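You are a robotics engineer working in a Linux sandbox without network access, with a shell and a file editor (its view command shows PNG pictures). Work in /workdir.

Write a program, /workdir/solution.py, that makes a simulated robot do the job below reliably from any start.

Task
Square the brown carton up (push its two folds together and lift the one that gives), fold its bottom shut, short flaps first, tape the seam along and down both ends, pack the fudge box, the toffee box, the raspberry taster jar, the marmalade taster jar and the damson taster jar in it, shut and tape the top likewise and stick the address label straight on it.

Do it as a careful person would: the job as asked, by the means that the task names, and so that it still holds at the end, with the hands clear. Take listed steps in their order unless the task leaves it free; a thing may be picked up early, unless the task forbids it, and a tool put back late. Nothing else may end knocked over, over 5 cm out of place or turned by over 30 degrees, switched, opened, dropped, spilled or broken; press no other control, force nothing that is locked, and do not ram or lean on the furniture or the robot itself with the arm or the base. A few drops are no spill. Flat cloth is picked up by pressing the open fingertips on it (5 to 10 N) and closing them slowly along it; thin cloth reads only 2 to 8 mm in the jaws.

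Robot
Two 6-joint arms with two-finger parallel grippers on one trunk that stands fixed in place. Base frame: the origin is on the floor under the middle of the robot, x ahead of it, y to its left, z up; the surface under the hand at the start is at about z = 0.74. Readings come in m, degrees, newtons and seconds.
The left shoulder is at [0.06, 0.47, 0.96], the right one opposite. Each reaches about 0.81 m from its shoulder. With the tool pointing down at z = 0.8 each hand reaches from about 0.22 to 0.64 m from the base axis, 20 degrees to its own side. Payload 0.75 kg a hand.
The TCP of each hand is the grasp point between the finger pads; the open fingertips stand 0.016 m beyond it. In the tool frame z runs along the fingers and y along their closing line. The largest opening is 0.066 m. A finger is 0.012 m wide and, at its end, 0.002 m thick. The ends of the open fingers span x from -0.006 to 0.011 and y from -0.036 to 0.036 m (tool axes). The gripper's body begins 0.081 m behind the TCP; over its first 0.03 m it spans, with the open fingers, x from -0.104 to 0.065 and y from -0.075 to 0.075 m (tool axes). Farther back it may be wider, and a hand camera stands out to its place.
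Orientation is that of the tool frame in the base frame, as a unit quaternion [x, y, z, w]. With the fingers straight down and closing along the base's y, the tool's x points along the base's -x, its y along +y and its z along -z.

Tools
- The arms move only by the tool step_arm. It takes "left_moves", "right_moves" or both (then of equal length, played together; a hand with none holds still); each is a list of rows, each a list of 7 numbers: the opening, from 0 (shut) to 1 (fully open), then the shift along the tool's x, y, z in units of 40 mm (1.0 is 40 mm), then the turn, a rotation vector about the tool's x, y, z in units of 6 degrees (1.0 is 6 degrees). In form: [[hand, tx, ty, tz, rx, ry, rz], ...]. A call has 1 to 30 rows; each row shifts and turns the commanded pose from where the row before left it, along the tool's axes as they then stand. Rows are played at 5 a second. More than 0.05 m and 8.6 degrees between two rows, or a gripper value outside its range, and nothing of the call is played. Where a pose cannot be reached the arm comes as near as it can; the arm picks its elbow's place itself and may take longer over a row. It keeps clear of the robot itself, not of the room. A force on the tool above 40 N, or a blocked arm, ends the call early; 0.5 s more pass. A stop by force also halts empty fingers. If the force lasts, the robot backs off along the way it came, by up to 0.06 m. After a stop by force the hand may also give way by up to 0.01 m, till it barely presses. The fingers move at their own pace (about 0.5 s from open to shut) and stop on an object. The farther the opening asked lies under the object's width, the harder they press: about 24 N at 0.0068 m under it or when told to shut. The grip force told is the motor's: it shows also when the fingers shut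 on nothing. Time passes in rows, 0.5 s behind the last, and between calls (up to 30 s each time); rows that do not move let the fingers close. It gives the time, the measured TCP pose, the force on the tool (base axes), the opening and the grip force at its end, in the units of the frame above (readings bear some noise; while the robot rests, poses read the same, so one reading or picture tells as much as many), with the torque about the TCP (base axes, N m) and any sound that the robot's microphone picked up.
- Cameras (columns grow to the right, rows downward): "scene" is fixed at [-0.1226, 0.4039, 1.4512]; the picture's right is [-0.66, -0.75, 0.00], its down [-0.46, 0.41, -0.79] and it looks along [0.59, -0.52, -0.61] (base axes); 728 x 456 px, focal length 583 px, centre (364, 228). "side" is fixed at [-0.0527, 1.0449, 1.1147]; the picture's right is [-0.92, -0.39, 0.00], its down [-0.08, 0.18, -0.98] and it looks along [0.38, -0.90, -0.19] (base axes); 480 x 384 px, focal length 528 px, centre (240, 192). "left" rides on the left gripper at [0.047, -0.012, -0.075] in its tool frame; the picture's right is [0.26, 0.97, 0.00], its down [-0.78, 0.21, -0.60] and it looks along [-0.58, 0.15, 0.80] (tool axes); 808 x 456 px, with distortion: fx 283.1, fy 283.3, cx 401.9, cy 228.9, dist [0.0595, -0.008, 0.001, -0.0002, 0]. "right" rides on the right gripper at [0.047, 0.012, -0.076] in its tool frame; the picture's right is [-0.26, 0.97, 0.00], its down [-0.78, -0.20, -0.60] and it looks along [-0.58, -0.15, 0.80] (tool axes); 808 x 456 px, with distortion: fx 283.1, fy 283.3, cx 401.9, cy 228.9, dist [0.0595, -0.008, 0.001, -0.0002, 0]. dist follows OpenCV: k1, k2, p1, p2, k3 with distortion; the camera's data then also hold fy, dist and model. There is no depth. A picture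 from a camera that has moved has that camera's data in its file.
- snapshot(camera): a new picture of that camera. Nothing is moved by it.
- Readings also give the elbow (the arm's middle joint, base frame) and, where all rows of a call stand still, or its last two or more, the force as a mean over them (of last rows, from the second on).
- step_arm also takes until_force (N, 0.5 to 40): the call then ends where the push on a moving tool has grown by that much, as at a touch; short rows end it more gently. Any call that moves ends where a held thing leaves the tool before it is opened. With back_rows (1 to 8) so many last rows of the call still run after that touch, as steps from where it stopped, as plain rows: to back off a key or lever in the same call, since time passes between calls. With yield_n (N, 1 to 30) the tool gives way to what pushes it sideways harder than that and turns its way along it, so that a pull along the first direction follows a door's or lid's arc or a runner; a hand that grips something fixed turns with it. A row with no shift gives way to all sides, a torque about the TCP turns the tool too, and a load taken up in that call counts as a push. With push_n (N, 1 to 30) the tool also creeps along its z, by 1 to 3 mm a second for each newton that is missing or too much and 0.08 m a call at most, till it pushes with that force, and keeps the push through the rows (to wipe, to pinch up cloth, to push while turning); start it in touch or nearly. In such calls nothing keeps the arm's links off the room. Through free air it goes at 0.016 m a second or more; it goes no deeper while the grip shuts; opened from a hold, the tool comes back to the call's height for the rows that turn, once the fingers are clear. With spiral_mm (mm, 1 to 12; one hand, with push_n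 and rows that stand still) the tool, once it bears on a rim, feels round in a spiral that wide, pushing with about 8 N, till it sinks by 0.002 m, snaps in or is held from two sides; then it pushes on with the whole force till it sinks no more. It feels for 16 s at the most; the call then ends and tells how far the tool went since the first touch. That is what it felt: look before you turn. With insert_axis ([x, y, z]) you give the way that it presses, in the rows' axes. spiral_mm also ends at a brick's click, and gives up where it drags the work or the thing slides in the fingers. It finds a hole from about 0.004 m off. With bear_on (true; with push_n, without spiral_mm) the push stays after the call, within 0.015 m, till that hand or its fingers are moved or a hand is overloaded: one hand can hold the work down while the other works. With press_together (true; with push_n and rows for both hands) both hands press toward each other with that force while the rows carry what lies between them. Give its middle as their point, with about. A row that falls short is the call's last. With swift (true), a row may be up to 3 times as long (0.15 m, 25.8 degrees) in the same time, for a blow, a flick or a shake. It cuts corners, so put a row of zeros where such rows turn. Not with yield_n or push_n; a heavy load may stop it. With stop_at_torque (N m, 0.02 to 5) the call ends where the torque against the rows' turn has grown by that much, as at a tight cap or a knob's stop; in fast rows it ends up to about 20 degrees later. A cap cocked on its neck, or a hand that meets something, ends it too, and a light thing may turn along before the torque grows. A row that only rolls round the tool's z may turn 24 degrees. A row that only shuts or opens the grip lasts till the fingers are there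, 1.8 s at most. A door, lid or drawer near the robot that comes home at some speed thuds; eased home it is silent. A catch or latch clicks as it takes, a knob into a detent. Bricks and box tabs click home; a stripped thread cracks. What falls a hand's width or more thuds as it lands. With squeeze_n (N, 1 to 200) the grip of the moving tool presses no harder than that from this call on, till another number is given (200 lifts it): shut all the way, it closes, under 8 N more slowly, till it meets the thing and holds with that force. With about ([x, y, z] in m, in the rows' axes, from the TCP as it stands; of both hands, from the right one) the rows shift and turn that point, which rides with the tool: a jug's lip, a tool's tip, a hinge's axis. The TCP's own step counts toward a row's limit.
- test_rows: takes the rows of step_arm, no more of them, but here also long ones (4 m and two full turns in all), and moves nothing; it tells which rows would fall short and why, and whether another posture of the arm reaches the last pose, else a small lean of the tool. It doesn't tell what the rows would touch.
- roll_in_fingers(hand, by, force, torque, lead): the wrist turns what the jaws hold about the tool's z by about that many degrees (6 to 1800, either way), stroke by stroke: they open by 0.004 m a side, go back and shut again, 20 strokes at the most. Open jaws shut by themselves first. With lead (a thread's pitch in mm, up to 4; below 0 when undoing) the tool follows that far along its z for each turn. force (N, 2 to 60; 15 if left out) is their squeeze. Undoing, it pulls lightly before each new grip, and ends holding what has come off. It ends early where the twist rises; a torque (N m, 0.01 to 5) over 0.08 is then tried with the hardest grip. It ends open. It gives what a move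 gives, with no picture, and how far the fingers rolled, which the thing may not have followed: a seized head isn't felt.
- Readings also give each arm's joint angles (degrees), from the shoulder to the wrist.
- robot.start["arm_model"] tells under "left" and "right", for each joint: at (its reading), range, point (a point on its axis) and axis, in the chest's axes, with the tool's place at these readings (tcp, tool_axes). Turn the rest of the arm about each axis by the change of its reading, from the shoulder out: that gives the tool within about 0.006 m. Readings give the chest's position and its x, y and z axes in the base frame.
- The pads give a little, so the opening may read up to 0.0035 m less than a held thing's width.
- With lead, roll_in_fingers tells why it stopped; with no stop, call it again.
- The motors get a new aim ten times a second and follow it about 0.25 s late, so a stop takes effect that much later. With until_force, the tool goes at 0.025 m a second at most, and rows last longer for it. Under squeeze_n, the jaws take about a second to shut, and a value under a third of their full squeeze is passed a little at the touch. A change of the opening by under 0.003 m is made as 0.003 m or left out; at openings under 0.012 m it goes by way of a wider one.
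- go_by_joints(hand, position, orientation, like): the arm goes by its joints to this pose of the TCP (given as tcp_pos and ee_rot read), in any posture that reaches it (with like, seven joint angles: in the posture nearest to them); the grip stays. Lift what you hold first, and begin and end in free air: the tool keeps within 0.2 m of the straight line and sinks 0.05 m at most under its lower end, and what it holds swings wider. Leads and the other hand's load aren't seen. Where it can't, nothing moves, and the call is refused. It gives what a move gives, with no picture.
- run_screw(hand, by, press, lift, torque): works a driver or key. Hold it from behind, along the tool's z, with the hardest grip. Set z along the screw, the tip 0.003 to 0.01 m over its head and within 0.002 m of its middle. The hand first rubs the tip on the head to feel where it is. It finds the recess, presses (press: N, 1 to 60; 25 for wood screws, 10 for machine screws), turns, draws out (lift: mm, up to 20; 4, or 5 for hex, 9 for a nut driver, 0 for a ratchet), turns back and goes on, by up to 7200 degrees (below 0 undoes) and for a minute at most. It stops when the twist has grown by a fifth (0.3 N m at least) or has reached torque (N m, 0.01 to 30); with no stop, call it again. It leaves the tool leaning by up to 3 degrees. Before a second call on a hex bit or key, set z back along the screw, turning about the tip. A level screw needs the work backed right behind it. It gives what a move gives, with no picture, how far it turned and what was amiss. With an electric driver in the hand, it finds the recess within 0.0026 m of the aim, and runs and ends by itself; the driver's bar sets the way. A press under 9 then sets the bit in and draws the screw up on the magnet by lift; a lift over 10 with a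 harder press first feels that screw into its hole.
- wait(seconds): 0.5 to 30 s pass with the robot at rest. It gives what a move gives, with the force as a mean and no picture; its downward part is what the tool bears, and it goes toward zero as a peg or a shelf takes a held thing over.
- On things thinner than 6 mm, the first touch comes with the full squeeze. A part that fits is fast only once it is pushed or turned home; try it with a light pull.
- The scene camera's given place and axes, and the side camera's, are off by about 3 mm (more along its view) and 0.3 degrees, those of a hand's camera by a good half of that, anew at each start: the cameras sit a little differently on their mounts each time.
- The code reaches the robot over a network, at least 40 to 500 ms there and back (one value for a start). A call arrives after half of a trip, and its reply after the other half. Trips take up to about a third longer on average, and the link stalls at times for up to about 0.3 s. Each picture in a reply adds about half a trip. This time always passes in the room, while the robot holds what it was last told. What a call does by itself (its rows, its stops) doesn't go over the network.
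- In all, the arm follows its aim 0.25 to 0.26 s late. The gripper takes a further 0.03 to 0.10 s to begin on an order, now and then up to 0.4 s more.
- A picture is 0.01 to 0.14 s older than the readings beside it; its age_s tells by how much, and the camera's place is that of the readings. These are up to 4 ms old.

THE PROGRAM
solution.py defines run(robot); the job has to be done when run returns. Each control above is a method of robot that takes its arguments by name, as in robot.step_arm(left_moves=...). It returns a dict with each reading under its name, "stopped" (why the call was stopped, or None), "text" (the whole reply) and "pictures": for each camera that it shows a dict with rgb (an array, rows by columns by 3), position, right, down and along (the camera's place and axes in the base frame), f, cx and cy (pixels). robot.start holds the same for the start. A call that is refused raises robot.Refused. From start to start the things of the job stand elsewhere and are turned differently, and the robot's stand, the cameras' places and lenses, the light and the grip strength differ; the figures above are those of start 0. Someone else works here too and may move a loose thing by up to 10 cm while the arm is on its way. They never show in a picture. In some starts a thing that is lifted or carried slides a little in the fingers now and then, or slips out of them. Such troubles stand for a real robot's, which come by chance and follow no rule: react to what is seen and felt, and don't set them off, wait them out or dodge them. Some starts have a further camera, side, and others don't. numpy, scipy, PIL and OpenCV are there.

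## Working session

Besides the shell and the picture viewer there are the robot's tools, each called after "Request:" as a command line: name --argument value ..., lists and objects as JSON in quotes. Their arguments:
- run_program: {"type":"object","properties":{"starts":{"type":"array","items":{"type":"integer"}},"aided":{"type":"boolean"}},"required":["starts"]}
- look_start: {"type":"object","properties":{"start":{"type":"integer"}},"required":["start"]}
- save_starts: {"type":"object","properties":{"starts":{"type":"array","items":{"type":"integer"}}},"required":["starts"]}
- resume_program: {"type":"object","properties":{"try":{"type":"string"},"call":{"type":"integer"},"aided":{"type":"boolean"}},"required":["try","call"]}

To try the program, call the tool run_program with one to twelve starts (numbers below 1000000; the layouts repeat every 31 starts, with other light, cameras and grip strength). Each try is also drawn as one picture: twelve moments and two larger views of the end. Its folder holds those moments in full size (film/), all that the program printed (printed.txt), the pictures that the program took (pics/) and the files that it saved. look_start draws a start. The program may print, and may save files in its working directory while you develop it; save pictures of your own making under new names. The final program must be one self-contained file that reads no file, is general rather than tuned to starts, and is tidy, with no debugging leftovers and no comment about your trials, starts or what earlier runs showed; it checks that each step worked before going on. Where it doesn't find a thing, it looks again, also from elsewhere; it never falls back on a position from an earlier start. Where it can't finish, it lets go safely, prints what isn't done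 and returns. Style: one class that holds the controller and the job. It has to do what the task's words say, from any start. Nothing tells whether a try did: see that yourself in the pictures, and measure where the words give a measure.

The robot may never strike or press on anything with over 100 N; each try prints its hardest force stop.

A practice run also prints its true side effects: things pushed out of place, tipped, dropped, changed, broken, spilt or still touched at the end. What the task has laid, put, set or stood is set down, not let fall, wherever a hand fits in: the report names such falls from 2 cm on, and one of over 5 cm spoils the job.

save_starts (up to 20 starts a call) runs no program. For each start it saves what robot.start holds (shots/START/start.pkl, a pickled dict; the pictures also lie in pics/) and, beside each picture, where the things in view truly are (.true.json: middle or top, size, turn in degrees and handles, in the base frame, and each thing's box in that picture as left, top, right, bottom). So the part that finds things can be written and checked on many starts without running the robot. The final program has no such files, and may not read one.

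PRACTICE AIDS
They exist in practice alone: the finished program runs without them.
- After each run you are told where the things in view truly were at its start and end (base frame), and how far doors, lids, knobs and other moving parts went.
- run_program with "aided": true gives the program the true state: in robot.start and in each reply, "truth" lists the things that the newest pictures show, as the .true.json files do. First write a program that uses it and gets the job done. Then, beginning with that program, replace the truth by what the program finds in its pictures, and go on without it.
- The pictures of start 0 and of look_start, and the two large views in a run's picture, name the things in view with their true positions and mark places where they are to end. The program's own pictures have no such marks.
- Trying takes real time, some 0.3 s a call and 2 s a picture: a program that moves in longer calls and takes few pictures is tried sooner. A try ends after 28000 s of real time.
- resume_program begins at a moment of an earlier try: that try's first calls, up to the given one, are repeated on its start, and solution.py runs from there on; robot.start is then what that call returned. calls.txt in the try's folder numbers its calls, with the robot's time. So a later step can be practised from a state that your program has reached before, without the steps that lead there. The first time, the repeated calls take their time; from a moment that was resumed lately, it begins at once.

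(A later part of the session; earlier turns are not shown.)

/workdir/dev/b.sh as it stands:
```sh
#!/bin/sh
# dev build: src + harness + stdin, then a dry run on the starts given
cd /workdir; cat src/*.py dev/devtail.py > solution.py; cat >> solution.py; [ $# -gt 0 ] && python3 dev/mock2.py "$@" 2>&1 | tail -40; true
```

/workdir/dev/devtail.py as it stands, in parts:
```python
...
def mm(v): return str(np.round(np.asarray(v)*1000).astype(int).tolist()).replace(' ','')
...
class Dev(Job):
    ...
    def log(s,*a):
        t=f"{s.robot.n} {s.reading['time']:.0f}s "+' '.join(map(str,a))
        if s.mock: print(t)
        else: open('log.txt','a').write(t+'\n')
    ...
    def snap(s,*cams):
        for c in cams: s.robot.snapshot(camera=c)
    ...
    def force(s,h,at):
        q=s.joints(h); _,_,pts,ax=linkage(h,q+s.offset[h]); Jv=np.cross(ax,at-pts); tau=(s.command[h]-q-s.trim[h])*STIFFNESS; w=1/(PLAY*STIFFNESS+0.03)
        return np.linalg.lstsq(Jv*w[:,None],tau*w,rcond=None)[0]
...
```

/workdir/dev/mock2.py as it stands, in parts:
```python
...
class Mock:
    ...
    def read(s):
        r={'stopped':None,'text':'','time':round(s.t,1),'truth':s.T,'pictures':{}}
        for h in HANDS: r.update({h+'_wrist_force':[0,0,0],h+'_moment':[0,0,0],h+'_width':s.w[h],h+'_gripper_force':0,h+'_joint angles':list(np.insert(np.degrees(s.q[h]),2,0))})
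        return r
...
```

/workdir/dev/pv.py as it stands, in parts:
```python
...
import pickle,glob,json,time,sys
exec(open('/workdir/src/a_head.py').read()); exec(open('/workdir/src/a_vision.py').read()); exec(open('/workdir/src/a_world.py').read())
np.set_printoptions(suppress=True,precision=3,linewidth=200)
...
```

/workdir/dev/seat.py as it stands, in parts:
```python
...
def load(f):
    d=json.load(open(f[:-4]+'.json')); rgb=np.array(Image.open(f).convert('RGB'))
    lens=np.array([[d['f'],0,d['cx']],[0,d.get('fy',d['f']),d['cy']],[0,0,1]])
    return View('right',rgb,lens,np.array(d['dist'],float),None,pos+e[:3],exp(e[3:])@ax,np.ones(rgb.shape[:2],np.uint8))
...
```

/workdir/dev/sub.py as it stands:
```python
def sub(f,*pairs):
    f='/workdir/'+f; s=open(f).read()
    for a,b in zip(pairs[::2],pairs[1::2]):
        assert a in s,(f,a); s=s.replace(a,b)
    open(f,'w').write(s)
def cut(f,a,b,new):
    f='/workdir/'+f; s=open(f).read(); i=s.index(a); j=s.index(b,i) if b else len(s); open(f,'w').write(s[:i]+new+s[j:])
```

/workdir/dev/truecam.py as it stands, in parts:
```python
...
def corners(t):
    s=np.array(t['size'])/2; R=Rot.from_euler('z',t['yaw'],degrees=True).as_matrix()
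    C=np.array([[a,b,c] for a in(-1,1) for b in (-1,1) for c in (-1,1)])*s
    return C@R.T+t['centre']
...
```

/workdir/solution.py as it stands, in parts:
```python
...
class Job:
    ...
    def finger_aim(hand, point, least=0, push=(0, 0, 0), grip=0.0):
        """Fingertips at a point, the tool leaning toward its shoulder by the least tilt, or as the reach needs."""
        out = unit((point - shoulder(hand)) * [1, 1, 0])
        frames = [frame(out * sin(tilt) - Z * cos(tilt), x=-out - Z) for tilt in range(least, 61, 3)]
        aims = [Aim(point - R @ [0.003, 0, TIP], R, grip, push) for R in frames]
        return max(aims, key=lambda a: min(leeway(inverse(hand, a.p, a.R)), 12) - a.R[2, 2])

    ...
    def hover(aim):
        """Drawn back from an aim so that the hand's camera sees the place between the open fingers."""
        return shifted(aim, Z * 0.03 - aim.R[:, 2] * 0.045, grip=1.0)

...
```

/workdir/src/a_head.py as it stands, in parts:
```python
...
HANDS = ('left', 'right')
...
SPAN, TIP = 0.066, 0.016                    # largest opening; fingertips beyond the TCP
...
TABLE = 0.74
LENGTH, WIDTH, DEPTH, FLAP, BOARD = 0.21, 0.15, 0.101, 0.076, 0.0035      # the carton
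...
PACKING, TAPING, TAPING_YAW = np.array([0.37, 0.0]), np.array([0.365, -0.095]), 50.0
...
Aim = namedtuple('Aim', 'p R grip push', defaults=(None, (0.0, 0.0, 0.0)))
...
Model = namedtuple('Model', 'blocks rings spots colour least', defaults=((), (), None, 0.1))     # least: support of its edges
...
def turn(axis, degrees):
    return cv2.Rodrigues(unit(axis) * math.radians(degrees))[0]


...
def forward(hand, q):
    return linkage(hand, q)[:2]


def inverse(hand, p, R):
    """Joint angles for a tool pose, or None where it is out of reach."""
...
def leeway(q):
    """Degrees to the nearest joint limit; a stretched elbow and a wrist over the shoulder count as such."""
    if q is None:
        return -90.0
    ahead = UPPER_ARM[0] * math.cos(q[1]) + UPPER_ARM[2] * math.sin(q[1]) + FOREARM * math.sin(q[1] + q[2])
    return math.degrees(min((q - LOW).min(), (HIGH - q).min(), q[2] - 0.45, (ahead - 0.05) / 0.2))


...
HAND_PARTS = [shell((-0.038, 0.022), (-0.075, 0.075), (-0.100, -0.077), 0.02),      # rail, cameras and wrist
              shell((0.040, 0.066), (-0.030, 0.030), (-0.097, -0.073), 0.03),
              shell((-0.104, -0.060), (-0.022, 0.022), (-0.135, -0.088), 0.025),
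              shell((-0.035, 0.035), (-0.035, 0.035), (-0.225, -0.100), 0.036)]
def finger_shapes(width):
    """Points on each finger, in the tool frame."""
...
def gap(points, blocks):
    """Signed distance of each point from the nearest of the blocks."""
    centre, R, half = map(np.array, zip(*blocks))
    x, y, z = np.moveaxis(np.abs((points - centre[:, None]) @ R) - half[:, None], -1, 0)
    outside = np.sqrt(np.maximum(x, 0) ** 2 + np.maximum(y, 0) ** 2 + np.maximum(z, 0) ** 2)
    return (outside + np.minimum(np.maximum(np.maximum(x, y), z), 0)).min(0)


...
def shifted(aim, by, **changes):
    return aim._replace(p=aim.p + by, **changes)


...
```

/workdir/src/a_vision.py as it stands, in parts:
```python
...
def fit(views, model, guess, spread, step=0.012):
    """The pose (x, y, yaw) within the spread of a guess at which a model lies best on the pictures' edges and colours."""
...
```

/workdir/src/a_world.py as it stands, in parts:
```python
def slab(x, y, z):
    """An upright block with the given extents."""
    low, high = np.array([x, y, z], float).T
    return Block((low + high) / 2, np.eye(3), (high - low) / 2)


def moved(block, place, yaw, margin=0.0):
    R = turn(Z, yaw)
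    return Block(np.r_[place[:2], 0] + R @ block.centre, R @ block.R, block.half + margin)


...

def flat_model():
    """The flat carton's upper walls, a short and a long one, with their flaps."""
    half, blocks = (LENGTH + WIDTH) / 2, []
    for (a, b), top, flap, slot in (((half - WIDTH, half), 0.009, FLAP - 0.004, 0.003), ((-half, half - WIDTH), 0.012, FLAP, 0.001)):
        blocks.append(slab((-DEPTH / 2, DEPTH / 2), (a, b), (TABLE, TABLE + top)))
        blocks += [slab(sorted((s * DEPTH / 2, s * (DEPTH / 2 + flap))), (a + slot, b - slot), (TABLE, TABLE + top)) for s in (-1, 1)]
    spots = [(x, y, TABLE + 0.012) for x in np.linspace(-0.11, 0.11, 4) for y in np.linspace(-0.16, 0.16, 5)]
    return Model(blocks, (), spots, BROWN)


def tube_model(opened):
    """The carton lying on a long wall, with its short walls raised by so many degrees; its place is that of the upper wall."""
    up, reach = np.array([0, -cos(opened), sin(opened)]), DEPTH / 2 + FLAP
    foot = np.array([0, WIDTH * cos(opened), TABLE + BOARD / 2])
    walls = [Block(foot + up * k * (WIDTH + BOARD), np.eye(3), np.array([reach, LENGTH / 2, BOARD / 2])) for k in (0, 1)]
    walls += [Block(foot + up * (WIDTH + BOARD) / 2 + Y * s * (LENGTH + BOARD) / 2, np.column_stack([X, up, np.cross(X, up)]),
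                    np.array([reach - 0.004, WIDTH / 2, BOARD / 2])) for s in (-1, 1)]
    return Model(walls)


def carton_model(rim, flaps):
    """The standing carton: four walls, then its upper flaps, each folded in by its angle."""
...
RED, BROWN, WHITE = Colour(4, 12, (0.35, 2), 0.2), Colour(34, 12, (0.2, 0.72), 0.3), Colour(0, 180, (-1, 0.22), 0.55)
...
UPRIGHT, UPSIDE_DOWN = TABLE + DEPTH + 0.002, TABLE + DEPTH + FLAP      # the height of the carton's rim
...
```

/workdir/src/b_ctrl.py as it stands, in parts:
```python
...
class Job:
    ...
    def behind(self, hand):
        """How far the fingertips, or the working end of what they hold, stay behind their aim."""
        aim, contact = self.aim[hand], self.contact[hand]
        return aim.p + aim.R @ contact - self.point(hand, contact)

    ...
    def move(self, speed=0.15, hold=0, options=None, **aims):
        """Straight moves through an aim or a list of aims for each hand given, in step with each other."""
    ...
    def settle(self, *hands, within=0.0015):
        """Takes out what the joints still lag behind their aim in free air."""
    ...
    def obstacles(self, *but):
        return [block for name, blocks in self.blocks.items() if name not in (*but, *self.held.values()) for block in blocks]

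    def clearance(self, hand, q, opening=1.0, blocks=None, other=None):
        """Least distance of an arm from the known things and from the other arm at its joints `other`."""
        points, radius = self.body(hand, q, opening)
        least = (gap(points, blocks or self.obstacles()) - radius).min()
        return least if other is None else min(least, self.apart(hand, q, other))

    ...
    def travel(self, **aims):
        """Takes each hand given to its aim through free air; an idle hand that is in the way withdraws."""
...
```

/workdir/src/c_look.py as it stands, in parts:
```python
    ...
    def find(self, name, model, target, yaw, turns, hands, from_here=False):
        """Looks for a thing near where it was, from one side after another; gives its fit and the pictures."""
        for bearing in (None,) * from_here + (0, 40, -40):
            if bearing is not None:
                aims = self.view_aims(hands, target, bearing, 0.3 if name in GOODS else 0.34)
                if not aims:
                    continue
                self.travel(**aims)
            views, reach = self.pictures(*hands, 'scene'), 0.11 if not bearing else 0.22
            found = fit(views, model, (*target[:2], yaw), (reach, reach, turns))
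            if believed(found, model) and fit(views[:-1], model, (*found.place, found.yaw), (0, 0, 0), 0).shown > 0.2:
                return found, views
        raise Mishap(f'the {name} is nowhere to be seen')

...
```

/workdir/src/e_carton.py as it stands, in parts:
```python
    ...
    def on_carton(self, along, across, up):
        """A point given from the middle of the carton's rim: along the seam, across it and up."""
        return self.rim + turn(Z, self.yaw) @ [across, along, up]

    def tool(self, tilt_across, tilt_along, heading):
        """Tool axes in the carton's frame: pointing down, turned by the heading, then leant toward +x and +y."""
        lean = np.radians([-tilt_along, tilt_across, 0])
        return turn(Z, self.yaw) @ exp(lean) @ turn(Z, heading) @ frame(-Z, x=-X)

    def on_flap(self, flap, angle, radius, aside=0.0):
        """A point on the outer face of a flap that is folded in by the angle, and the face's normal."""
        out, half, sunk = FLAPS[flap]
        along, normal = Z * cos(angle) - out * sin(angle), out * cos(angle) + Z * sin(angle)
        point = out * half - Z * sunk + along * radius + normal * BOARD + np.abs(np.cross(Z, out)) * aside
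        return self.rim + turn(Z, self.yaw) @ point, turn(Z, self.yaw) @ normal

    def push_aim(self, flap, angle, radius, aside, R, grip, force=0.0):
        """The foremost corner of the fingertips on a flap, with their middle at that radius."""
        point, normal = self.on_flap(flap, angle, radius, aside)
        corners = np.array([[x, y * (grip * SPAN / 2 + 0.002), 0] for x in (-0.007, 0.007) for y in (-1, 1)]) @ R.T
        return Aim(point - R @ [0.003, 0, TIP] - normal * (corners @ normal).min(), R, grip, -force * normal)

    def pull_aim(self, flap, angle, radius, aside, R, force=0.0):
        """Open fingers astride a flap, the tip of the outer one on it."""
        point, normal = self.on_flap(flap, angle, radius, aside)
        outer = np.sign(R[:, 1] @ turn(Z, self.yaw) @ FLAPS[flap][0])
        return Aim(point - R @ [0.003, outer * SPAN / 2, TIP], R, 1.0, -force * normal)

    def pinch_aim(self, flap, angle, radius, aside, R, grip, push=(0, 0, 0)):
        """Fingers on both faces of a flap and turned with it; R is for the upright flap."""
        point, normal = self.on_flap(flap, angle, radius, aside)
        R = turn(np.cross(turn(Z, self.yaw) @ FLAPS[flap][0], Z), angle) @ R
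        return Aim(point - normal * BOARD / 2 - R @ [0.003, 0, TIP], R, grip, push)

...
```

View /workdir/pics/a.png

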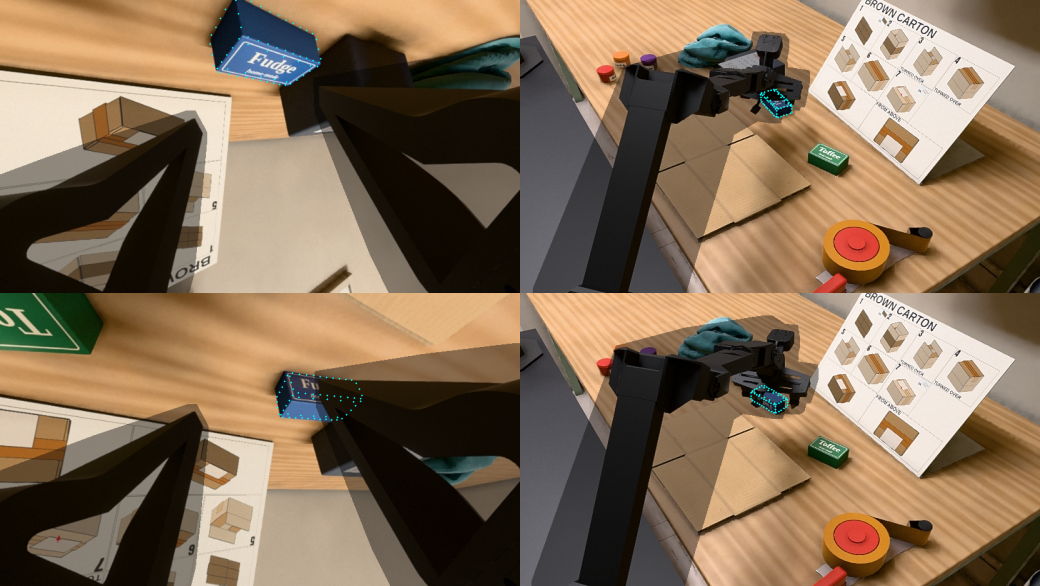

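```bash
cd /workdir && export OMP_NUM_THREADS=1 OPENBLAS_NUM_THREADS=1; python3 - <<'E'
exec(open('dev/sub.py').read())
cut('src/a_world.py','def flat_model():','def tube_model(opened):','''def flat_model():
    """The flat carton's upper walls, a short and a long one. The dark slots between their flaps show best, and count thrice."""
    half, reach, top = (LENGTH + WIDTH) / 2, DEPTH / 2 + FLAP, TABLE + 0.012
    fold = half - WIDTH
    walls = [slab((0.004 - reach, reach - 0.004), (fold, half), (TABLE, top - 0.003)), slab((-reach, reach), (-half, fold), (TABLE, top))]
    slots = [slab(sorted((s * DEPTH / 2, s * (reach - 0.004))), (fold - 0.001, fold + 0.003), (top - 0.0001, top)) for s in (-1, 1)]
    spots = [(x, y, top) for x in np.linspace(-0.11, 0.11, 4) for y in np.linspace(-0.16, 0.16, 5)]
    return Model(walls + slots * 3, (), spots, BROWN, 0.16)


''')
sub('src/c_look.py','''            found = fit(views, model, (*target[:2], yaw), (reach, reach, turns))
''','''            found = max((fit(views, model, (*target[:2], yaw), (r, r, turns), step) for r, step in ((0.012, 0.006), (reach, 0.012))),
                        key=lambda one: (2 * one.edges + one.tint) * one.shown / (one.shown + 0.5))
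''')
E
cat dev/sub.py; grep -n "def flat_model" -A12 src/a_world.py | tail -5
cat > /tmp/exp.py <<'E'
def run(robot):
    d=Dev(robot,ck='071_start24/1'); n='fudge box'
    def true(h):
        d.snap('scene',h); t=d.robot.fresh.get(n); return t and np.array(t['centre'])+np.r_[d.shift,0]
    c=np.r_[d.places[n][0],TABLE+0.028]; sense=-1
    for h,roll,F in (('right',0,6),('right',0,10),('right',90,6),('right',-90,6),('right',180,6),('left',0,6),('left',180,6),('left',90,6)):
        try:
            def aim(p,push=0):
                a=d.finger_aim(h,p); R=a.R@turn(Z,roll); corners=np.array([[x,y,TIP] for x in(-0.004,0.01) for y in(-0.002,0.002)]); k=corners[(corners@R.T)[:,2].argmin()]*[1,0,1]
                return Aim(p-R@k,R,0.0,-Z*push)
            p=c+[0,-0.012,0]; a=aim(p); q=inverse(h,a.p,a.R)
            d.log(h,roll,F,'tilt',round(math.degrees(math.acos(-a.R[2,2]))),'lee',round(leeway(q)),'clear',mm(d.clearance(h,q,0,d.obstacles(n))))
            if leeway(q)<1 or d.clearance(h,q,0,d.obstacles(n,'table'))<0.003: continue
            d.travel(**{h:shifted(a,Z*0.03)}); d.settle(h,within=0.003); d.move(0.05,**{h:[a,aim(p,F)]},hold=1)
            d.log('  pressed b',mm(d.behind(h)),'F',d.force(h,p).round(0))
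            d.move(0.05,**{h:[aim(p+Y*0.018*sense,F),aim(p+Y*0.018*sense,F)]})
            d.log('  dragged b',mm(d.behind(h)),'F',d.force(h,p).round(0))
            d.move(0.05,**{h:[aim(p+Y*0.018*sense),d.hover(aim(p))]})
            t=true(h)
            if t is not None: d.log('  box moved',mm((t-c)[:2]),'of',18*sense); c=np.r_[t[:2],c[2]]
            sense=-1 if c[1]>0.03 else 1
        except Mishap as e: d.log('  mishap',e)
E
sh dev/b.sh -v 24 < /tmp/exp.py | cut -c1-150 | grep -v "pressed\|dragged"
```

```text
def sub(f,*pairs):
    f='/workdir/'+f; s=open(f).read()
    for a,b in zip(pairs[::2],pairs[1::2]):
        assert a in s,(f,a); s=s.replace(a,b)
    open(f,'w').write(s)
def cut(f,a,b,new):
    f='/workdir/'+f; s=open(f).read(); i=s.index(a); j=s.index(b,i) if b else len(s); open(f,'w').write(s[:i]+new+s[j:])
62-
63-
64-def tube_model(opened):
65-    """The carton lying on a long wall, with its short walls raised by so many degrees; its place is that of the upper wall."""
66-    up, reach = np.array([0, -cos(opened), sin(opened)]), DEPTH / 2 + FLAP
37 0s right 0 6 tilt 51 lee 0 clear 28
37 0s right 0 10 tilt 51 lee 0 clear 28
37 0s right 90 6 tilt 51 lee 1 clear 16
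37 0s right -90 6 tilt 51 lee 1 clear 16
37 0s right 180 6 tilt 51 lee -10 clear 4
37 0s left 0 6 tilt 42 lee 7 clear 10
43 11s left 180 6 tilt 42 lee -10 clear -1
43 11s left 90 6 tilt 42 lee 7 clear -1
```

```bash
cd /workdir && export OMP_NUM_THREADS=1 OPENBLAS_NUM_THREADS=1; sed -i "s/if leeway(q)<1 or/if leeway(q)<-2 or/; s/,('right',180,6)//; s/,('left',180,6),('left',90,6))/,('left',0,6),('left',0,10))/; s/'lee',round(leeway(q)),/'lee',round(leeway(q)),np.degrees(q).round(),/" /tmp/exp.py; sh dev/b.sh -v 24 < /tmp/exp.py | cut -c1-150 | grep -v "pressed\|dragged"; python3 -c "
import pickle;print([ (j['range']) for j in pickle.load(open('/workdir/shots/0/start.pkl','rb'))['arm_model']['right']['joints']])" 2>/dev/null || python3 -c "
import pickle;print(pickle.load(open('/workdir/shots/0/start.pkl','rb'))['arm_model']['right']['range'])"
```

```text
37 0s right 0 6 tilt 51 lee 0 [43. 66. 47.  0. 16. -0.] clear 28
43 12s right 0 10 tilt 51 lee 0 [43. 66. 47.  0. 16. -0.] clear 28
49 20s right 90 6 tilt 51 lee 1 [42. 65. 50.  3. 14. 86.] clear 16
55 30s right -90 6 tilt 51 lee 1 [ 42.  65.  50.   1.  14. -92.] clear 16
61 42s left 0 6 tilt 42 lee 7 [39. 59. 55.  0. 23. -0.] clear 10
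67 54s left 0 6 tilt 42 lee 7 [39. 59. 55.  0. 23. -0.] clear 10
73 62s left 0 10 tilt 42 lee 7 [39. 59. 55.  0. 23. -0.] clear 10

[[-175.0, 175.0], [-104.0, 70.0], [0.0, 0.0], [2.0, 178.0], [-175.0, 175.0], [-105.0, 126.0], [-175.0, 175.0]]
```

Request:
resume_program --try "071_start24" --call 37 --aided true

```text
start 24: the program ran to its end; ended at 114 s after 46 calls; force stops 0; side effects: none; picture: runs/072_start24/film.png
truly, at the start (base frame, m): brown carton middle [0.429, -0.097, 0.742], turned -80.0 degrees; fudge box middle [0.605, 0.041, 0.754], turned 86.0 degrees; brown carton inside top [0.385, -0.104, 0.818], turned -80.0 degrees; toffee box middle [0.625, -0.209, 0.757], turned -74.0 degrees; raspberry taster jar middle [0.295, 0.045, 0.761], turned 66.0 degrees; marmalade taster jar middle [0.401, 0.105, 0.761], turned -61.0 degrees; damson taster jar middle [0.416, 0.194, 0.761], turned -57.0 degrees; address label middle [0.596, 0.174, 0.815], turned -88.0 degrees; brown carton left bottom flap middle [0.34, -0.082, 0.748], turned to 0.0 degrees (shut 90.0, open 0.0); brown carton front bottom flap middle [0.342, -0.112, 0.742], turned to 0.0 degrees (shut 90.0, open 0.0); brown carton back bottom flap middle [0.368, -0.26, 0.751], turned to 0.0 degrees (shut 90.0, open 0.0); brown carton left wall middle [0.424, -0.067, 0.748], turned to 2.0 degrees (shut 90.0, open 0.0); brown carton right bottom flap middle [0.377, -0.289, 0.744], turned to -0.0 degrees (shut 90.0, open 0.0); brown carton back wall middle [0.455, -0.244, 0.751], turned to 178.0 degrees (shut 90.0, open 0.0); brown carton right wall middle [0.46, -0.274, 0.744], turned to 2.0 degrees (shut 90.0, open 0.0); brown carton left top flap middle [0.507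, -0.052, 0.748], turned to 0.0 degrees (shut 90.0, open 0.0)
truly, at the end (base frame, m): brown carton middle [0.429, -0.097, 0.742], turned -80.0 degrees; fudge box middle [0.619, 0.039, 0.754], turned 88.0 degrees; brown carton inside top [0.385, -0.104, 0.818], turned -80.0 degrees; toffee box middle [0.625, -0.209, 0.757], turned -74.0 degrees; raspberry taster jar middle [0.295, 0.045, 0.761], turned 66.0 degrees; marmalade taster jar middle [0.401, 0.105, 0.761], turned -61.0 degrees; damson taster jar middle [0.416, 0.194, 0.761], turned -57.0 degrees; address label middle [0.596, 0.174, 0.815], turned -88.0 degrees; label feeder middle [0.622, 0.175, 0.777], turned -88.0 degrees; brown carton left top flap middle [0.507, -0.052, 0.748], turned to 0.0 degrees (shut 90.0, open 0.0); brown carton front top flap middle [0.516, -0.081, 0.742], turned to 0.0 degrees (shut 90.0, open 0.0); brown carton left wall middle [0.424, -0.067, 0.748], turned to 2.0 degrees (shut 90.0, open 0.0); brown carton left bottom flap middle [0.34, -0.082, 0.748], turned to 0.0 degrees (shut 90.0, open 0.0); carton leaflet middle [0.797, -0.159, 0.873], turned -93.0 degrees; brown carton back top flap middle [0.542, -0.229, 0.751], turned to 0.0 degrees (shut 90.0, open 0.0); brown carton front bottom flap middle [0.342, -0.112, 0.742], turned to 0.0 degrees (shut 90.0, open 0.0)
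truly, parts that move: brown carton left bottom flap turns from 90 (shut) to 0 (open) degrees: 0 at the start, 0 to 0 on the way, 0 at the end; brown carton front bottom flap turns from 90 (shut) to 0 (open) degrees: 0 at the start, 0 to 0 on the way, 0 at the end; brown carton back bottom flap turns from 90 (shut) to 0 (open) degrees: 0 at the start, 0 to 0 on the way, 0 at the end; brown carton left wall turns from 90 (shut) to 0 (open) degrees: 2 at the start, 2 to 2 on the way, 2 at the end; brown carton right bottom flap turns from 90 (shut) to 0 (open) degrees: -0 at the start, -0 to -0 on the way, -0 at the end; brown carton back wall turns from 90 (shut) to 0 (open) degrees: 178 at the start, 178 to 178 on the way, 178 at the end; brown carton right wall turns from 90 (shut) to 0 (open) degrees: 2 at the start, 2 to 2 on the way, 2 at the end; brown carton left top flap turns from 90 (shut) to 0 (open) degrees: 0 at the start, 0 to 0 on the way, 0 at the end
```

```bash
cd /workdir; cat runs/072_start24/log.txt | cut -d' ' -f3- | cut -c1-120
```

```text
right 0 6 tilt 51 lee 0 [43. 66. 47.  0. 16. -0.] clear 28
  pressed b [1,-1,3] F [  9.   8. -12.]
  dragged b [1,1,3] F [ 4.  3. -6.]
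  box moved [2,0] of -18
right 0 10 tilt 51 lee 0 [43. 66. 46.  0. 17. -0.] clear 28
  pressed b [1,-1,3] F [ 14.  13. -19.]
  dragged b [1,4,3] F [ 10.   9. -15.]
  box moved [0,0] of -18
right 90 6 tilt 51 lee 0 [42. 66. 49.  3. 14. 86.] clear 16
  pressed b [-2,0,1] F [  9.   8. -11.]
  dragged b [0,2,1] F [ 6.  6. -9.]
  box moved [-2,-2] of -18
right -90 6 tilt 51 lee 1 [ 44.  65.  51.  -3.  13. -86.] clear 16
  pressed b [0,-2,1] F [ 8.  7. -9.]
  dragged b [7,-7,1] F [ 7.  4. -8.]
  box moved [-4,-6] of -18
left 0 6 tilt 42 lee 6 [40. 60. 54. -0. 24.  0.] clear 14
  pressed b [0,-1,2] F [  7.  -6. -12.]
  dragged b [-6,-10,2] F [  9. -11. -14.]
  box moved [8,-11] of -18
left 0 6 tilt 45 lee 4 [40. 62. 52.  0. 21. -0.] clear 10
  pressed b [0,1,3] F [ 10.  -8. -13.]
  dragged b [8,7,3] F [ 5. -1. -5.]
  box moved [2,22] of 18
left 0 10 tilt 42 lee 6 [39. 60. 54.  0. 24.  0.] clear 5
  pressed b [0,0,3] F [  5.  -4. -14.]
  dragged b [-5,-12,4] F [ 10. -11. -18.]
  box moved [10,-5] of -18
```

```bash
cd /workdir && export OMP_NUM_THREADS=1 OPENBLAS_NUM_THREADS=1
cat > /tmp/lee.py <<'E'
import glob
exec(''.join(open(f).read() for f in sorted(glob.glob('/workdir/src/*.py'))))
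j=Job.__new__(Job); j.yaw=50; j.load={h:np.empty((0,3)) for h in HANDS}
for rim in (UPSIDE_DOWN,UPRIGHT):
    j.rim=np.r_[TAPING,rim]; print('rim',rim)
    for lean in (30,45,52,60,68,76):
      for head in (90,-90):
        o=f'lean {lean} head {head}:'
        for a in (0,30,48,60,70,78):
            aim=j.pinch_aim('near',a,0.054,0.07,j.tool(0,lean,head),0); q=inverse('left',aim.p,aim.R)
            if q is None: o+=' -'; continue
            fl=carton_model(rim,dict(left=90,right=90,far=0,near=a)).blocks[:7]
            P=aim.p+np.vstack(HAND_PARTS+finger_shapes(0.013))@aim.R.T
            o+=f" {a}:L{leeway(q):.0f}/c{gap(P,fl).min()*1000:.0f}/t{(P[:,2].min()-TABLE)*1000:.0f}/s{j.clearance('left',q,0,[slab((-0.6,0.18),(-0.6,0.6),(0,0.83))])*1000:.0f}"
        print(o,np.degrees(q).round() if q is not None else '')
E
python3 /tmp/lee.py
```

```text
rim 0.9169999999999999
lean 30 head 90: 0:L31/c60/t228/s157 30:L11/c91/t217/s156 48:L8/c107/t199/s135 60:L27/c117/t171/s118 70:L36/c123/t147/s104 78:L34/c128/t129/s92 [ 51.  32. 103. 114.  54. 125.]
lean 30 head -90: 0:L29/c91/t228/s157 30:L25/c126/t217/s161 48:L21/c143/t206/s149 60:L28/c154/t176/s133 70:L36/c162/t151/s120 78:L33/c167/t131/s109 [ 50.  33. 101. 113.  54. -54.]
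lean 45 head 90: 0:L36/c31/t226/s139 30:L3/c60/t212/s122 48:L3/c75/t183/s107 60:L17/c85/t159/s95 70:L29/c91/t139/s86 78:L28/c95/t124/s78 [ 57.  29. 112. 142.  48. 105.]
lean 45 head -90: 0:L36/c70/t226/s156 30:L4/c102/t216/s141 48:L3/c119/t194/s124 60:L17/c129/t167/s111 70:L28/c136/t145/s99 78:L29/c141/t127/s90 [ 56.  29. 111. 141.  48. -74.]
lean 52 head 90: 0:L31/c28/t211/s121 30:L-0/c50/t196/s106 48:L3/c63/t175/s95 60:L13/c70/t153/s86 70:L14/c76/t135/s80 78:L13/c79/t122/s71 [ 60.  29. 114. 157.  47.  95.]
lean 52 head -90: 0:L31/c66/t225/s146 30:L-0/c93/t214/s129 48:L3/c108/t187/s113 60:L15/c118/t162/s101 70:L15/c124/t141/s91 78:L15/c129/t125/s82 [ 60.  29. 114. 155.  47. -85.]
lean 60 head 90: 0:L28/c28/t190/s100 30:L8/c42/t178/s88 48:L7/c51/t166/s81 60:L-9/c56/t146/s76 70:L-6/c61/t130/s69 78:L-4/c63/t119/s58 [ 65.  29. 115. 174.  48.  83.]
lean 60 head -90: 0:L28/c50/t221/s131 30:L7/c78/t201/s115 48:L6/c83/t179/s101 60:L-10/c89/t156/s91 70:L-4/c98/t137/s82 78:L-3/c107/t123/s75 [ 64.  29. 115. 173.  48. -96.]
lean 68 head 90: 0:L30/c21/t171/s81 30:L19/c37/t161/s71 48:L21/c42/t157/s68 60:L9/c45/t139/s66 70:L3/c48/t126/s56 78:L0/c51/t116/s46 [  69.   30.  115. -170.   51.   73.]
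lean 68 head -90: 0:L30/c27/t206/s116 30:L4/c46/t188/s102 48:L17/c52/t170/s90 60:L8/c58/t149/s82 70:L2/c67/t133/s75 78:L-1/c74/t120/s64 [  68.   29.  115. -171.   51. -106.]
lean 76 head 90: 0:L35/c-2/t152/s62 30:L31/c8/t146/s56 48:L30/c19/t145/s55 60:L22/c29/t132/s57 70:L18/c36/t121/s45 78:L15/c41/t113/s35 [  74.   31.  113. -155.   54.   64.]
lean 76 head -90: 0:L35/c-1/t191/s101 30:L-2/c14/t175/s89 48:L12/c23/t161/s79 60:L21/c33/t143/s73 70:L17/c41/t128/s62 78:L14/c46/t117/s52 [  73.   31.  114. -156.   54. -115.]
rim 0.843
lean 30 head 90: 0:L28/c60/t154/s96 30:L2/c91/t143/s82 48:L17/c107/t125/s63 60:L29/c117/t97/s50 70:L27/c123/t73/s40 78:L23/c128/t55/s34 [ 51.  43. 101. 120.  58. 115.]
lean 30 head -90: 0:L27/c91/t154/s97 30:L14/c126/t143/s101 48:L18/c143/t132/s89 60:L29/c154/t102/s81 70:L27/c162/t77/s76 78:L23/c167/t57/s74 [ 50.  43. 100. 119.  58. -64.]
lean 45 head 90: 0:L28/c31/t152/s65 30:L-7/c60/t138/s48 48:L10/c75/t109/s33 60:L25/c85/t85/s22 70:L25/c91/t65/s13 78:L24/c95/t50/s6 [ 57.  41. 110. 146.  56.  97.]
lean 45 head -90: 0:L28/c70/t152/s85 30:L-7/c102/t142/s73 48:L10/c119/t120/s62 60:L25/c129/t93/s56 70:L26/c136/t71/s51 78:L25/c141/t53/s48 [ 56.  41. 109. 145.  56. -82.]
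lean 52 head 90: 0:L25/c28/t137/s47 30:L2/c50/t122/s32 48:L-2/c63/t101/s21 60:L7/c70/t79/s12 70:L10/c76/t61/s6 78:L10/c79/t48/s0 [ 60.  40. 112. 160.  57.  90.]
lean 52 head -90: 0:L25/c66/t151/s72 30:L-2/c93/t140/s61 48:L0/c108/t113/s51 60:L8/c118/t88/s44 70:L11/c124/t67/s38 78:L11/c129/t51/s36 [ 60.  40. 112. 159.  56. -90.]
lean 60 head 90: 0:L26/c28/t116/s26 30:L14/c42/t104/s14 48:L2/c51/t92/s7 60:L-9/c56/t72/s2 70:L-6/c61/t56/s-1 78:L-5/c63/t45/s-4 [ 65.  41. 113. 175.  58.  82.]
lean 60 head -90: 0:L26/c50/t147/s57 30:L-10/c78/t127/s47 48:L1/c83/t105/s37 60:L-10/c89/t82/s29 70:L-5/c98/t63/s25 78:L-3/c107/t49/s13 [ 64.  41. 113. 173.  58. -98.]
lean 68 head 90: 0:L30/c21/t97/s7 30:L26/c37/t87/s-3 48:L15/c42/t83/s-6 60:L6/c45/t65/s-8 70:L1/c48/t52/s-8 78:L-1/c51/t42/s-8 [  69.   42.  113. -171.   60.   75.]
lean 68 head -90: 0:L31/c27/t132/s42 30:L-8/c46/t114/s34 48:L14/c52/t96/s23 60:L5/c58/t75/s17 70:L0/c67/t59/s14 78:L-2/c74/t46/s2 [  68.   42.  113. -172.   60. -105.]
lean 76 head 90: 0:L28/c-2/t78/s-12 30:L30/c8/t72/s-14 48:L24/c19/t71/s-17 60:L18/c29/t58/s-17 70:L14/c36/t47/s-14 78:L13/c41/t39/s-12 [  74.   44.  111. -157.   63.   69.]
lean 76 head -90: 0:L28/c-1/t117/s27 30:L-7/c14/t101/s19 48:L21/c23/t87/s11 60:L17/c33/t69/s8 70:L14/c41/t54/s4 78:L12/c46/t43/s-6 [  73.   43.  111. -158.   63. -111.]
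```

```bash
cd /workdir && export OMP_NUM_THREADS=1 OPENBLAS_NUM_THREADS=1; cat > /tmp/lee.py <<'E'
import glob
exec(''.join(open(f).read() for f in sorted(glob.glob('/workdir/src/*.py'))))
j=Job.__new__(Job); j.yaw=50; j.load={h:np.empty((0,3)) for h in HANDS}
def pts(aim,w): return aim.p+np.vstack(HAND_PARTS+finger_shapes(w))@aim.R.T
stand=[slab((-0.6,0.18),(-0.6,0.6),(0,0.83))]
def cart(near,far=0,skip=7): return [moved(b,j.rim,j.yaw) for k,b in enumerate(carton_model(j.rim[2],dict(left=90,right=90,far=far,near=near)).blocks) if k!=skip]
for rim,opts in ((UPSIDE_DOWN,((68,90),(72,90),(35,-90))),(UPRIGHT,((60,90),(63,90),(25,-90),(35,-90)))):
    j.rim=np.r_[TAPING,rim]; print('rim',rim)
    R=j.tool(10,-10,0); hold=Aim(j.on_carton(0.007,0.01,-0.027)-R@[0.003,0,TIP],R,1.0)
    for lean,head in opts:
        o=f'lean {lean} head {head}:'
        for a in (0,15,30,40,48,56,64):
            aim=j.pinch_aim('near',a,0.054,0.075,j.tool(0,lean,head),0); q=inverse('left',aim.p,aim.R); P=pts(aim,0.013)
            o+=f" {a}:L{leeway(q):.0f}/c{gap(P,cart(a)).min()*1000:.0f}/s{j.clearance('left',q,0,stand)*1000:.0f}/r{cdist(P,pts(hold,SPAN)).min()*1000:.0f}"
        print(o)
    lean,a0=(68,56) if rim>0.9 else (60,38)
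    L=pts(j.pinch_aim('near',a0,0.054,0.075,j.tool(0,lean,90),0),0.013)
    for al,head in ((-32,-42),(-15,-90),(-15,90),(-15,-60),(-8,-90)):
        o=f'  right along {al} head {head}:'
        for a in (a0,70,90):
            ac=-np.interp(a,[30,90],[42,22]); aim=j.push_aim('near',a,0.06,-0.02,j.tool(ac,al,head),0.0); q=inverse('right',aim.p,aim.R); P=pts(aim,0)
            n=j.on_flap('near',a,0.06)[1]
            o+=f" {a}:L{leeway(q):.0f} rel{np.degrees(np.arccos(-aim.R[:,2]@n)):.0f}"+(f" left{cdist(P,L).min()*1000:.0f}" if a==a0 else '')
        for f in (-15,15,45,70,90):
            pl=j.pull_aim('far',f,0.05,0.06,j.tool(max(0,-f)*0.4,25,-90)); o+=f" f{f}:{gap(P,cart(90,f)[6:7]).min()*1000:.0f}/{cdist(P,pts(pl,SPAN)).min()*1000:.0f}"
        print(o)
E
python3 /tmp/lee.py
```

```text
rim 0.9169999999999999
lean 68 head 90: 0:L30/c48/s81/r63 15:L23/c43/s76/r53 30:L20/c33/s71/r39 40:L20/c25/s69/r33 48:L22/c19/s68/r30 56:L13/c13/s67/r27 64:L7/c6/s62/r26
lean 72 head 90: 0:L33/c46/s71/r63 15:L28/c40/s67/r53 30:L25/c30/s63/r39 40:L26/c23/s62/r33 48:L26/c17/s61/r30 56:L19/c11/s61/r27 64:L14/c6/s56/r26
lean 35 head -90: 0:L34/c50/s155/r58 15:L31/c49/s158/r36 30:L17/c20/s158/r18 40:L12/c1/s148/r19 48:L14/c-1/s139/r19 56:L19/c2/s129/r18 64:L27/c0/s118/r17
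  right along -32 head -42: 56:L42 rel30 left87 70:L45 rel33 90:L49 rel39 f-15:63/78 f15:36/68 f45:22/50 f70:10/36 f90:10/28
  right along -15 head -90: 56:L28 rel14 left85 70:L33 rel17 90:L38 rel27 f-15:80/52 f15:47/41 f45:32/39 f70:15/24 f90:14/10
  right along -15 head 90: 56:L28 rel14 left84 70:L32 rel17 90:L38 rel27 f-15:83/42 f15:52/14 f45:32/12 f70:16/6 f90:14/10
  right along -15 head -60: 56:L29 rel14 left83 70:L33 rel17 90:L38 rel27 f-15:80/54 f15:54/46 f45:24/34 f70:11/19 f90:11/7
  right along -8 head -90: 56:L24 rel8 left84 70:L29 rel12 90:L36 rel23 f-15:84/42 f15:53/28 f45:32/27 f70:16/21 f90:14/5
rim 0.843
lean 60 head 90: 0:L26/c48/s26/r62 15:L18/c47/s21/r49 30:L15/c38/s14/r37 40:L14/c29/s10/r31 48:L2/c22/s7/r29 56:L-6/c15/s4/r27 64:L-9/c8/s1/r26
lean 63 head 90: 0:L28/c48/s19/r63 15:L21/c46/s13/r51 30:L19/c36/s8/r38 40:L18/c28/s4/r31 48:L7/c21/s2/r30 56:L0/c14/s-1/r27 64:L-5/c7/s-3/r26
lean 25 head -90: 0:L26/c51/s96/r54 15:L33/c50/s103/r28 30:L22/c20/s107/r9 40:L20/c-1/s101/r9 48:L23/c-1/s95/r10 56:L29/c-1/s90/r8 64:L29/c2/s85/r7
lean 35 head -90: 0:L30/c50/s93/r58 15:L20/c49/s99/r36 30:L6/c20/s90/r18 40:L6/c1/s83/r19 48:L13/c-1/s77/r19 56:L22/c2/s72/r18 64:L31/c0/s67/r17
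  right along -32 head -42: 38:L34 rel30 left86 70:L37 rel33 90:L41 rel39 f-15:63/78 f15:36/68 f45:22/50 f70:10/36 f90:10/28
  right along -15 head -90: 38:L14 rel18 left84 70:L22 rel17 90:L27 rel27 f-15:80/52 f15:47/41 f45:32/39 f70:15/24 f90:14/10
  right along -15 head 90: 38:L14 rel18 left83 70:L21 rel17 90:L27 rel27 f-15:83/42 f15:52/14 f45:32/12 f70:16/6 f90:14/10
  right along -15 head -60: 38:L14 rel18 left82 70:L22 rel17 90:L27 rel27 f-15:80/54 f15:54/46 f45:24/34 f70:11/19 f90:11/7
  right along -8 head -90: 38:L6 rel14 left83 70:L17 rel12 90:L23 rel23 f-15:84/42 f15:53/28 f45:32/27 f70:16/21 f90:14/5
```

```bash
cd /workdir && export OMP_NUM_THREADS=1 OPENBLAS_NUM_THREADS=1; python3 - <<'E'
import pickle,numpy as np
np.set_printoptions(suppress=True,precision=4)
for i in (0,6,12,20,24):
    s=pickle.load(open(f'shots/{i}/start.pkl','rb')); print(i,[(k,np.array(v).ravel()[:3]) for k,v in s.items() if 'chest' in k])
E
grep -h calibrated runs/071*/log.txt | cut -c1-120; cat dev/mock2.py | head -60; cat dev/all.sh
```

```text
0 [('chest position', array([-0.0001,  0.    ,  0.9599])), ('chest axes', array([ 1.    , -0.0004,  0.    ]))]
6 [('chest position', array([0.0001, 0.    , 0.9599])), ('chest axes', array([1., 0., 0.]))]
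12 [('chest position', array([ 0.    , -0.0001,  0.96  ])), ('chest axes', array([ 1.    , -0.0004,  0.    ]))]
20 [('chest position', array([-0.0003, -0.0001,  0.96  ])), ('chest axes', array([ 1.    , -0.0004,  0.    ]))]
24 [('chest position', array([ 0.0002, -0.    ,  0.9599])), ('chest axes', array([1., 0., 0.]))]
37 31s calibrated [ 0.6  0.2  0.2 -1.3  0.  -0.6] [ 0.4  0.   0.4 -1.4  0.4 -0.8]
37 48s calibrated [-1.3  0.2 -0.3  1.1  3.6 -0.5] [ 0.1 -0.3  0.4  2.  -1.7  1.7]
37 34s calibrated [-1.6  0.5 -0.5  4.   1.3  0.4] [-0.8  0.1  0.3  2.3 -0.2  0.8]
37 44s calibrated [-0.6 -0.1 -0.   0.1 -0.1 -0.6] [ 1.4  0.1 -0.3 -2.6 -2.6  5.3]
"""kinematic dry run of solution.py"""
import sys,os,pickle,runpy,glob,json,io,contextlib; sys.path.insert(0,'/workdir/dev')
import numpy as np
G=runpy.run_path('/workdir/solution.py'); fw,inv,exp,HANDS=G['forward'],G['inverse'],G['exp'],G['HANDS']
class Mock:
    mock=True
    class Refused(Exception): pass
    def __init__(s,i):
        s.start=pickle.load(open(f'/workdir/shots/{i}/start.pkl','rb')); s.t=0; s.n=0; s.i=i; s.near={}
        s.T=[t for f in glob.glob(f'/workdir/shots/{i}/pics/*.true.json') for t in json.load(open(f))['things']]; s.start['truth']=s.T
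        s.q={h:np.radians(np.delete(s.start[h+'_joint angles'],2)) for h in HANDS}; s.w={h:0.0659 for h in HANDS}
    def set(s,q,aim): s.q=dict(q); s.T=[]
    def read(s):
        r={'stopped':None,'text':'','time':round(s.t,1),'truth':s.T,'pictures':{}}
        for h in HANDS: r.update({h+'_wrist_force':[0,0,0],h+'_moment':[0,0,0],h+'_width':s.w[h],h+'_gripper_force':0,h+'_joint angles':list(np.insert(np.degrees(s.q[h]),2,0))})
        return r
    def step_arm(s,**kw):
        s.n+=1
        for h in HANDS:
            rows=kw.get(h+'_moves') or []; assert len(rows)<=30
            for row in rows:
                p,R=fw(h,s.q[h]); t=np.array(row[1:4])*0.04; w=np.radians(row[4:7])*6
                assert np.linalg.norm(t)<=0.05 and np.degrees(np.linalg.norm(w))<=8.6 and 0<=row[0]<=1,('row too long',row)
                q=inv(h,p+R@t,R@exp(w))
                if G['leeway'](q)<-2: s.near.setdefault((s.job.stage,s.job.tag,h[0],'LIMIT'),-1)
                elif np.abs(q-s.q[h]).max()>0.5: s.near.setdefault((s.job.stage,s.job.tag,h[0],'JUMP'),-1)
                if q is not None: s.q[h]=q
                s.w[h]=row[0]*0.0659
        j=s.job; aq={h:inv(h,*j.aim[h][:2]) for h in HANDS}
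        if all(q is not None for q in aq.values()):
            def near(h,n,d):
                if d<0.002: k=(j.stage,j.tag,h[0],n[:6]); s.near[k]=min(s.near.get(k,1),round(d*1000))
            near('both','arms',j.apart('left',aq['left'],aq['right'])+0.02)
            for h in HANDS:
                for n,b in j.blocks.items():
                    if n not in('table','carton','leaflet',*j.held.values()) and np.linalg.norm(b[0].centre[:2]-j.aim[h].p[:2])>(0.04 if n in G['GOODS'] else 0) and not(n=='label' and j.stage==11) and not (n=='tape gun' and j.stage in(5,10)): near(h,n,j.clearance(h,aq[h],j.aim[h].grip,b))
        s.t+=0.7+0.2*max(len(kw.get(h+'_moves') or []) for h in HANDS); return s.read()
    def wait(s,seconds): return s.read()
    def snapshot(s,camera): return {'pictures':{camera:s.start['pictures'].get(camera)},'truth':s.T,'text':'','stopped':None}
os.chdir('/tmp'); verbose=sys.argv[1]=='-v'
for i in map(int,sys.argv[1+verbose:]):
    buf=io.StringIO(); m=Mock(i)
    with contextlib.redirect_stdout(buf): G['run'](m)
    L=buf.getvalue().split('\n')
    if verbose: print('\n'.join(L))
    print(i,L[-2][:60],round(m.t),'s',*[l.split(' ',2)[2] for l in L if any(k in l for k in('dragged','WARN','DBG','swing'))],'carries',sum('carried' in l for l in L),*[f"{k[0]}/{k[1]}/{k[2]}/{k[3]}{v}" for k,v in m.near.items()],flush=True)
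cd /workdir; python3 dev/mock2.py $(seq 0 2 30) > /tmp/m0 2>&1 & python3 dev/mock2.py $(seq 1 2 30) > /tmp/m1 2>&1; wait; cat /tmp/m0 /tmp/m1 | sort -n | cut -c1-330
```

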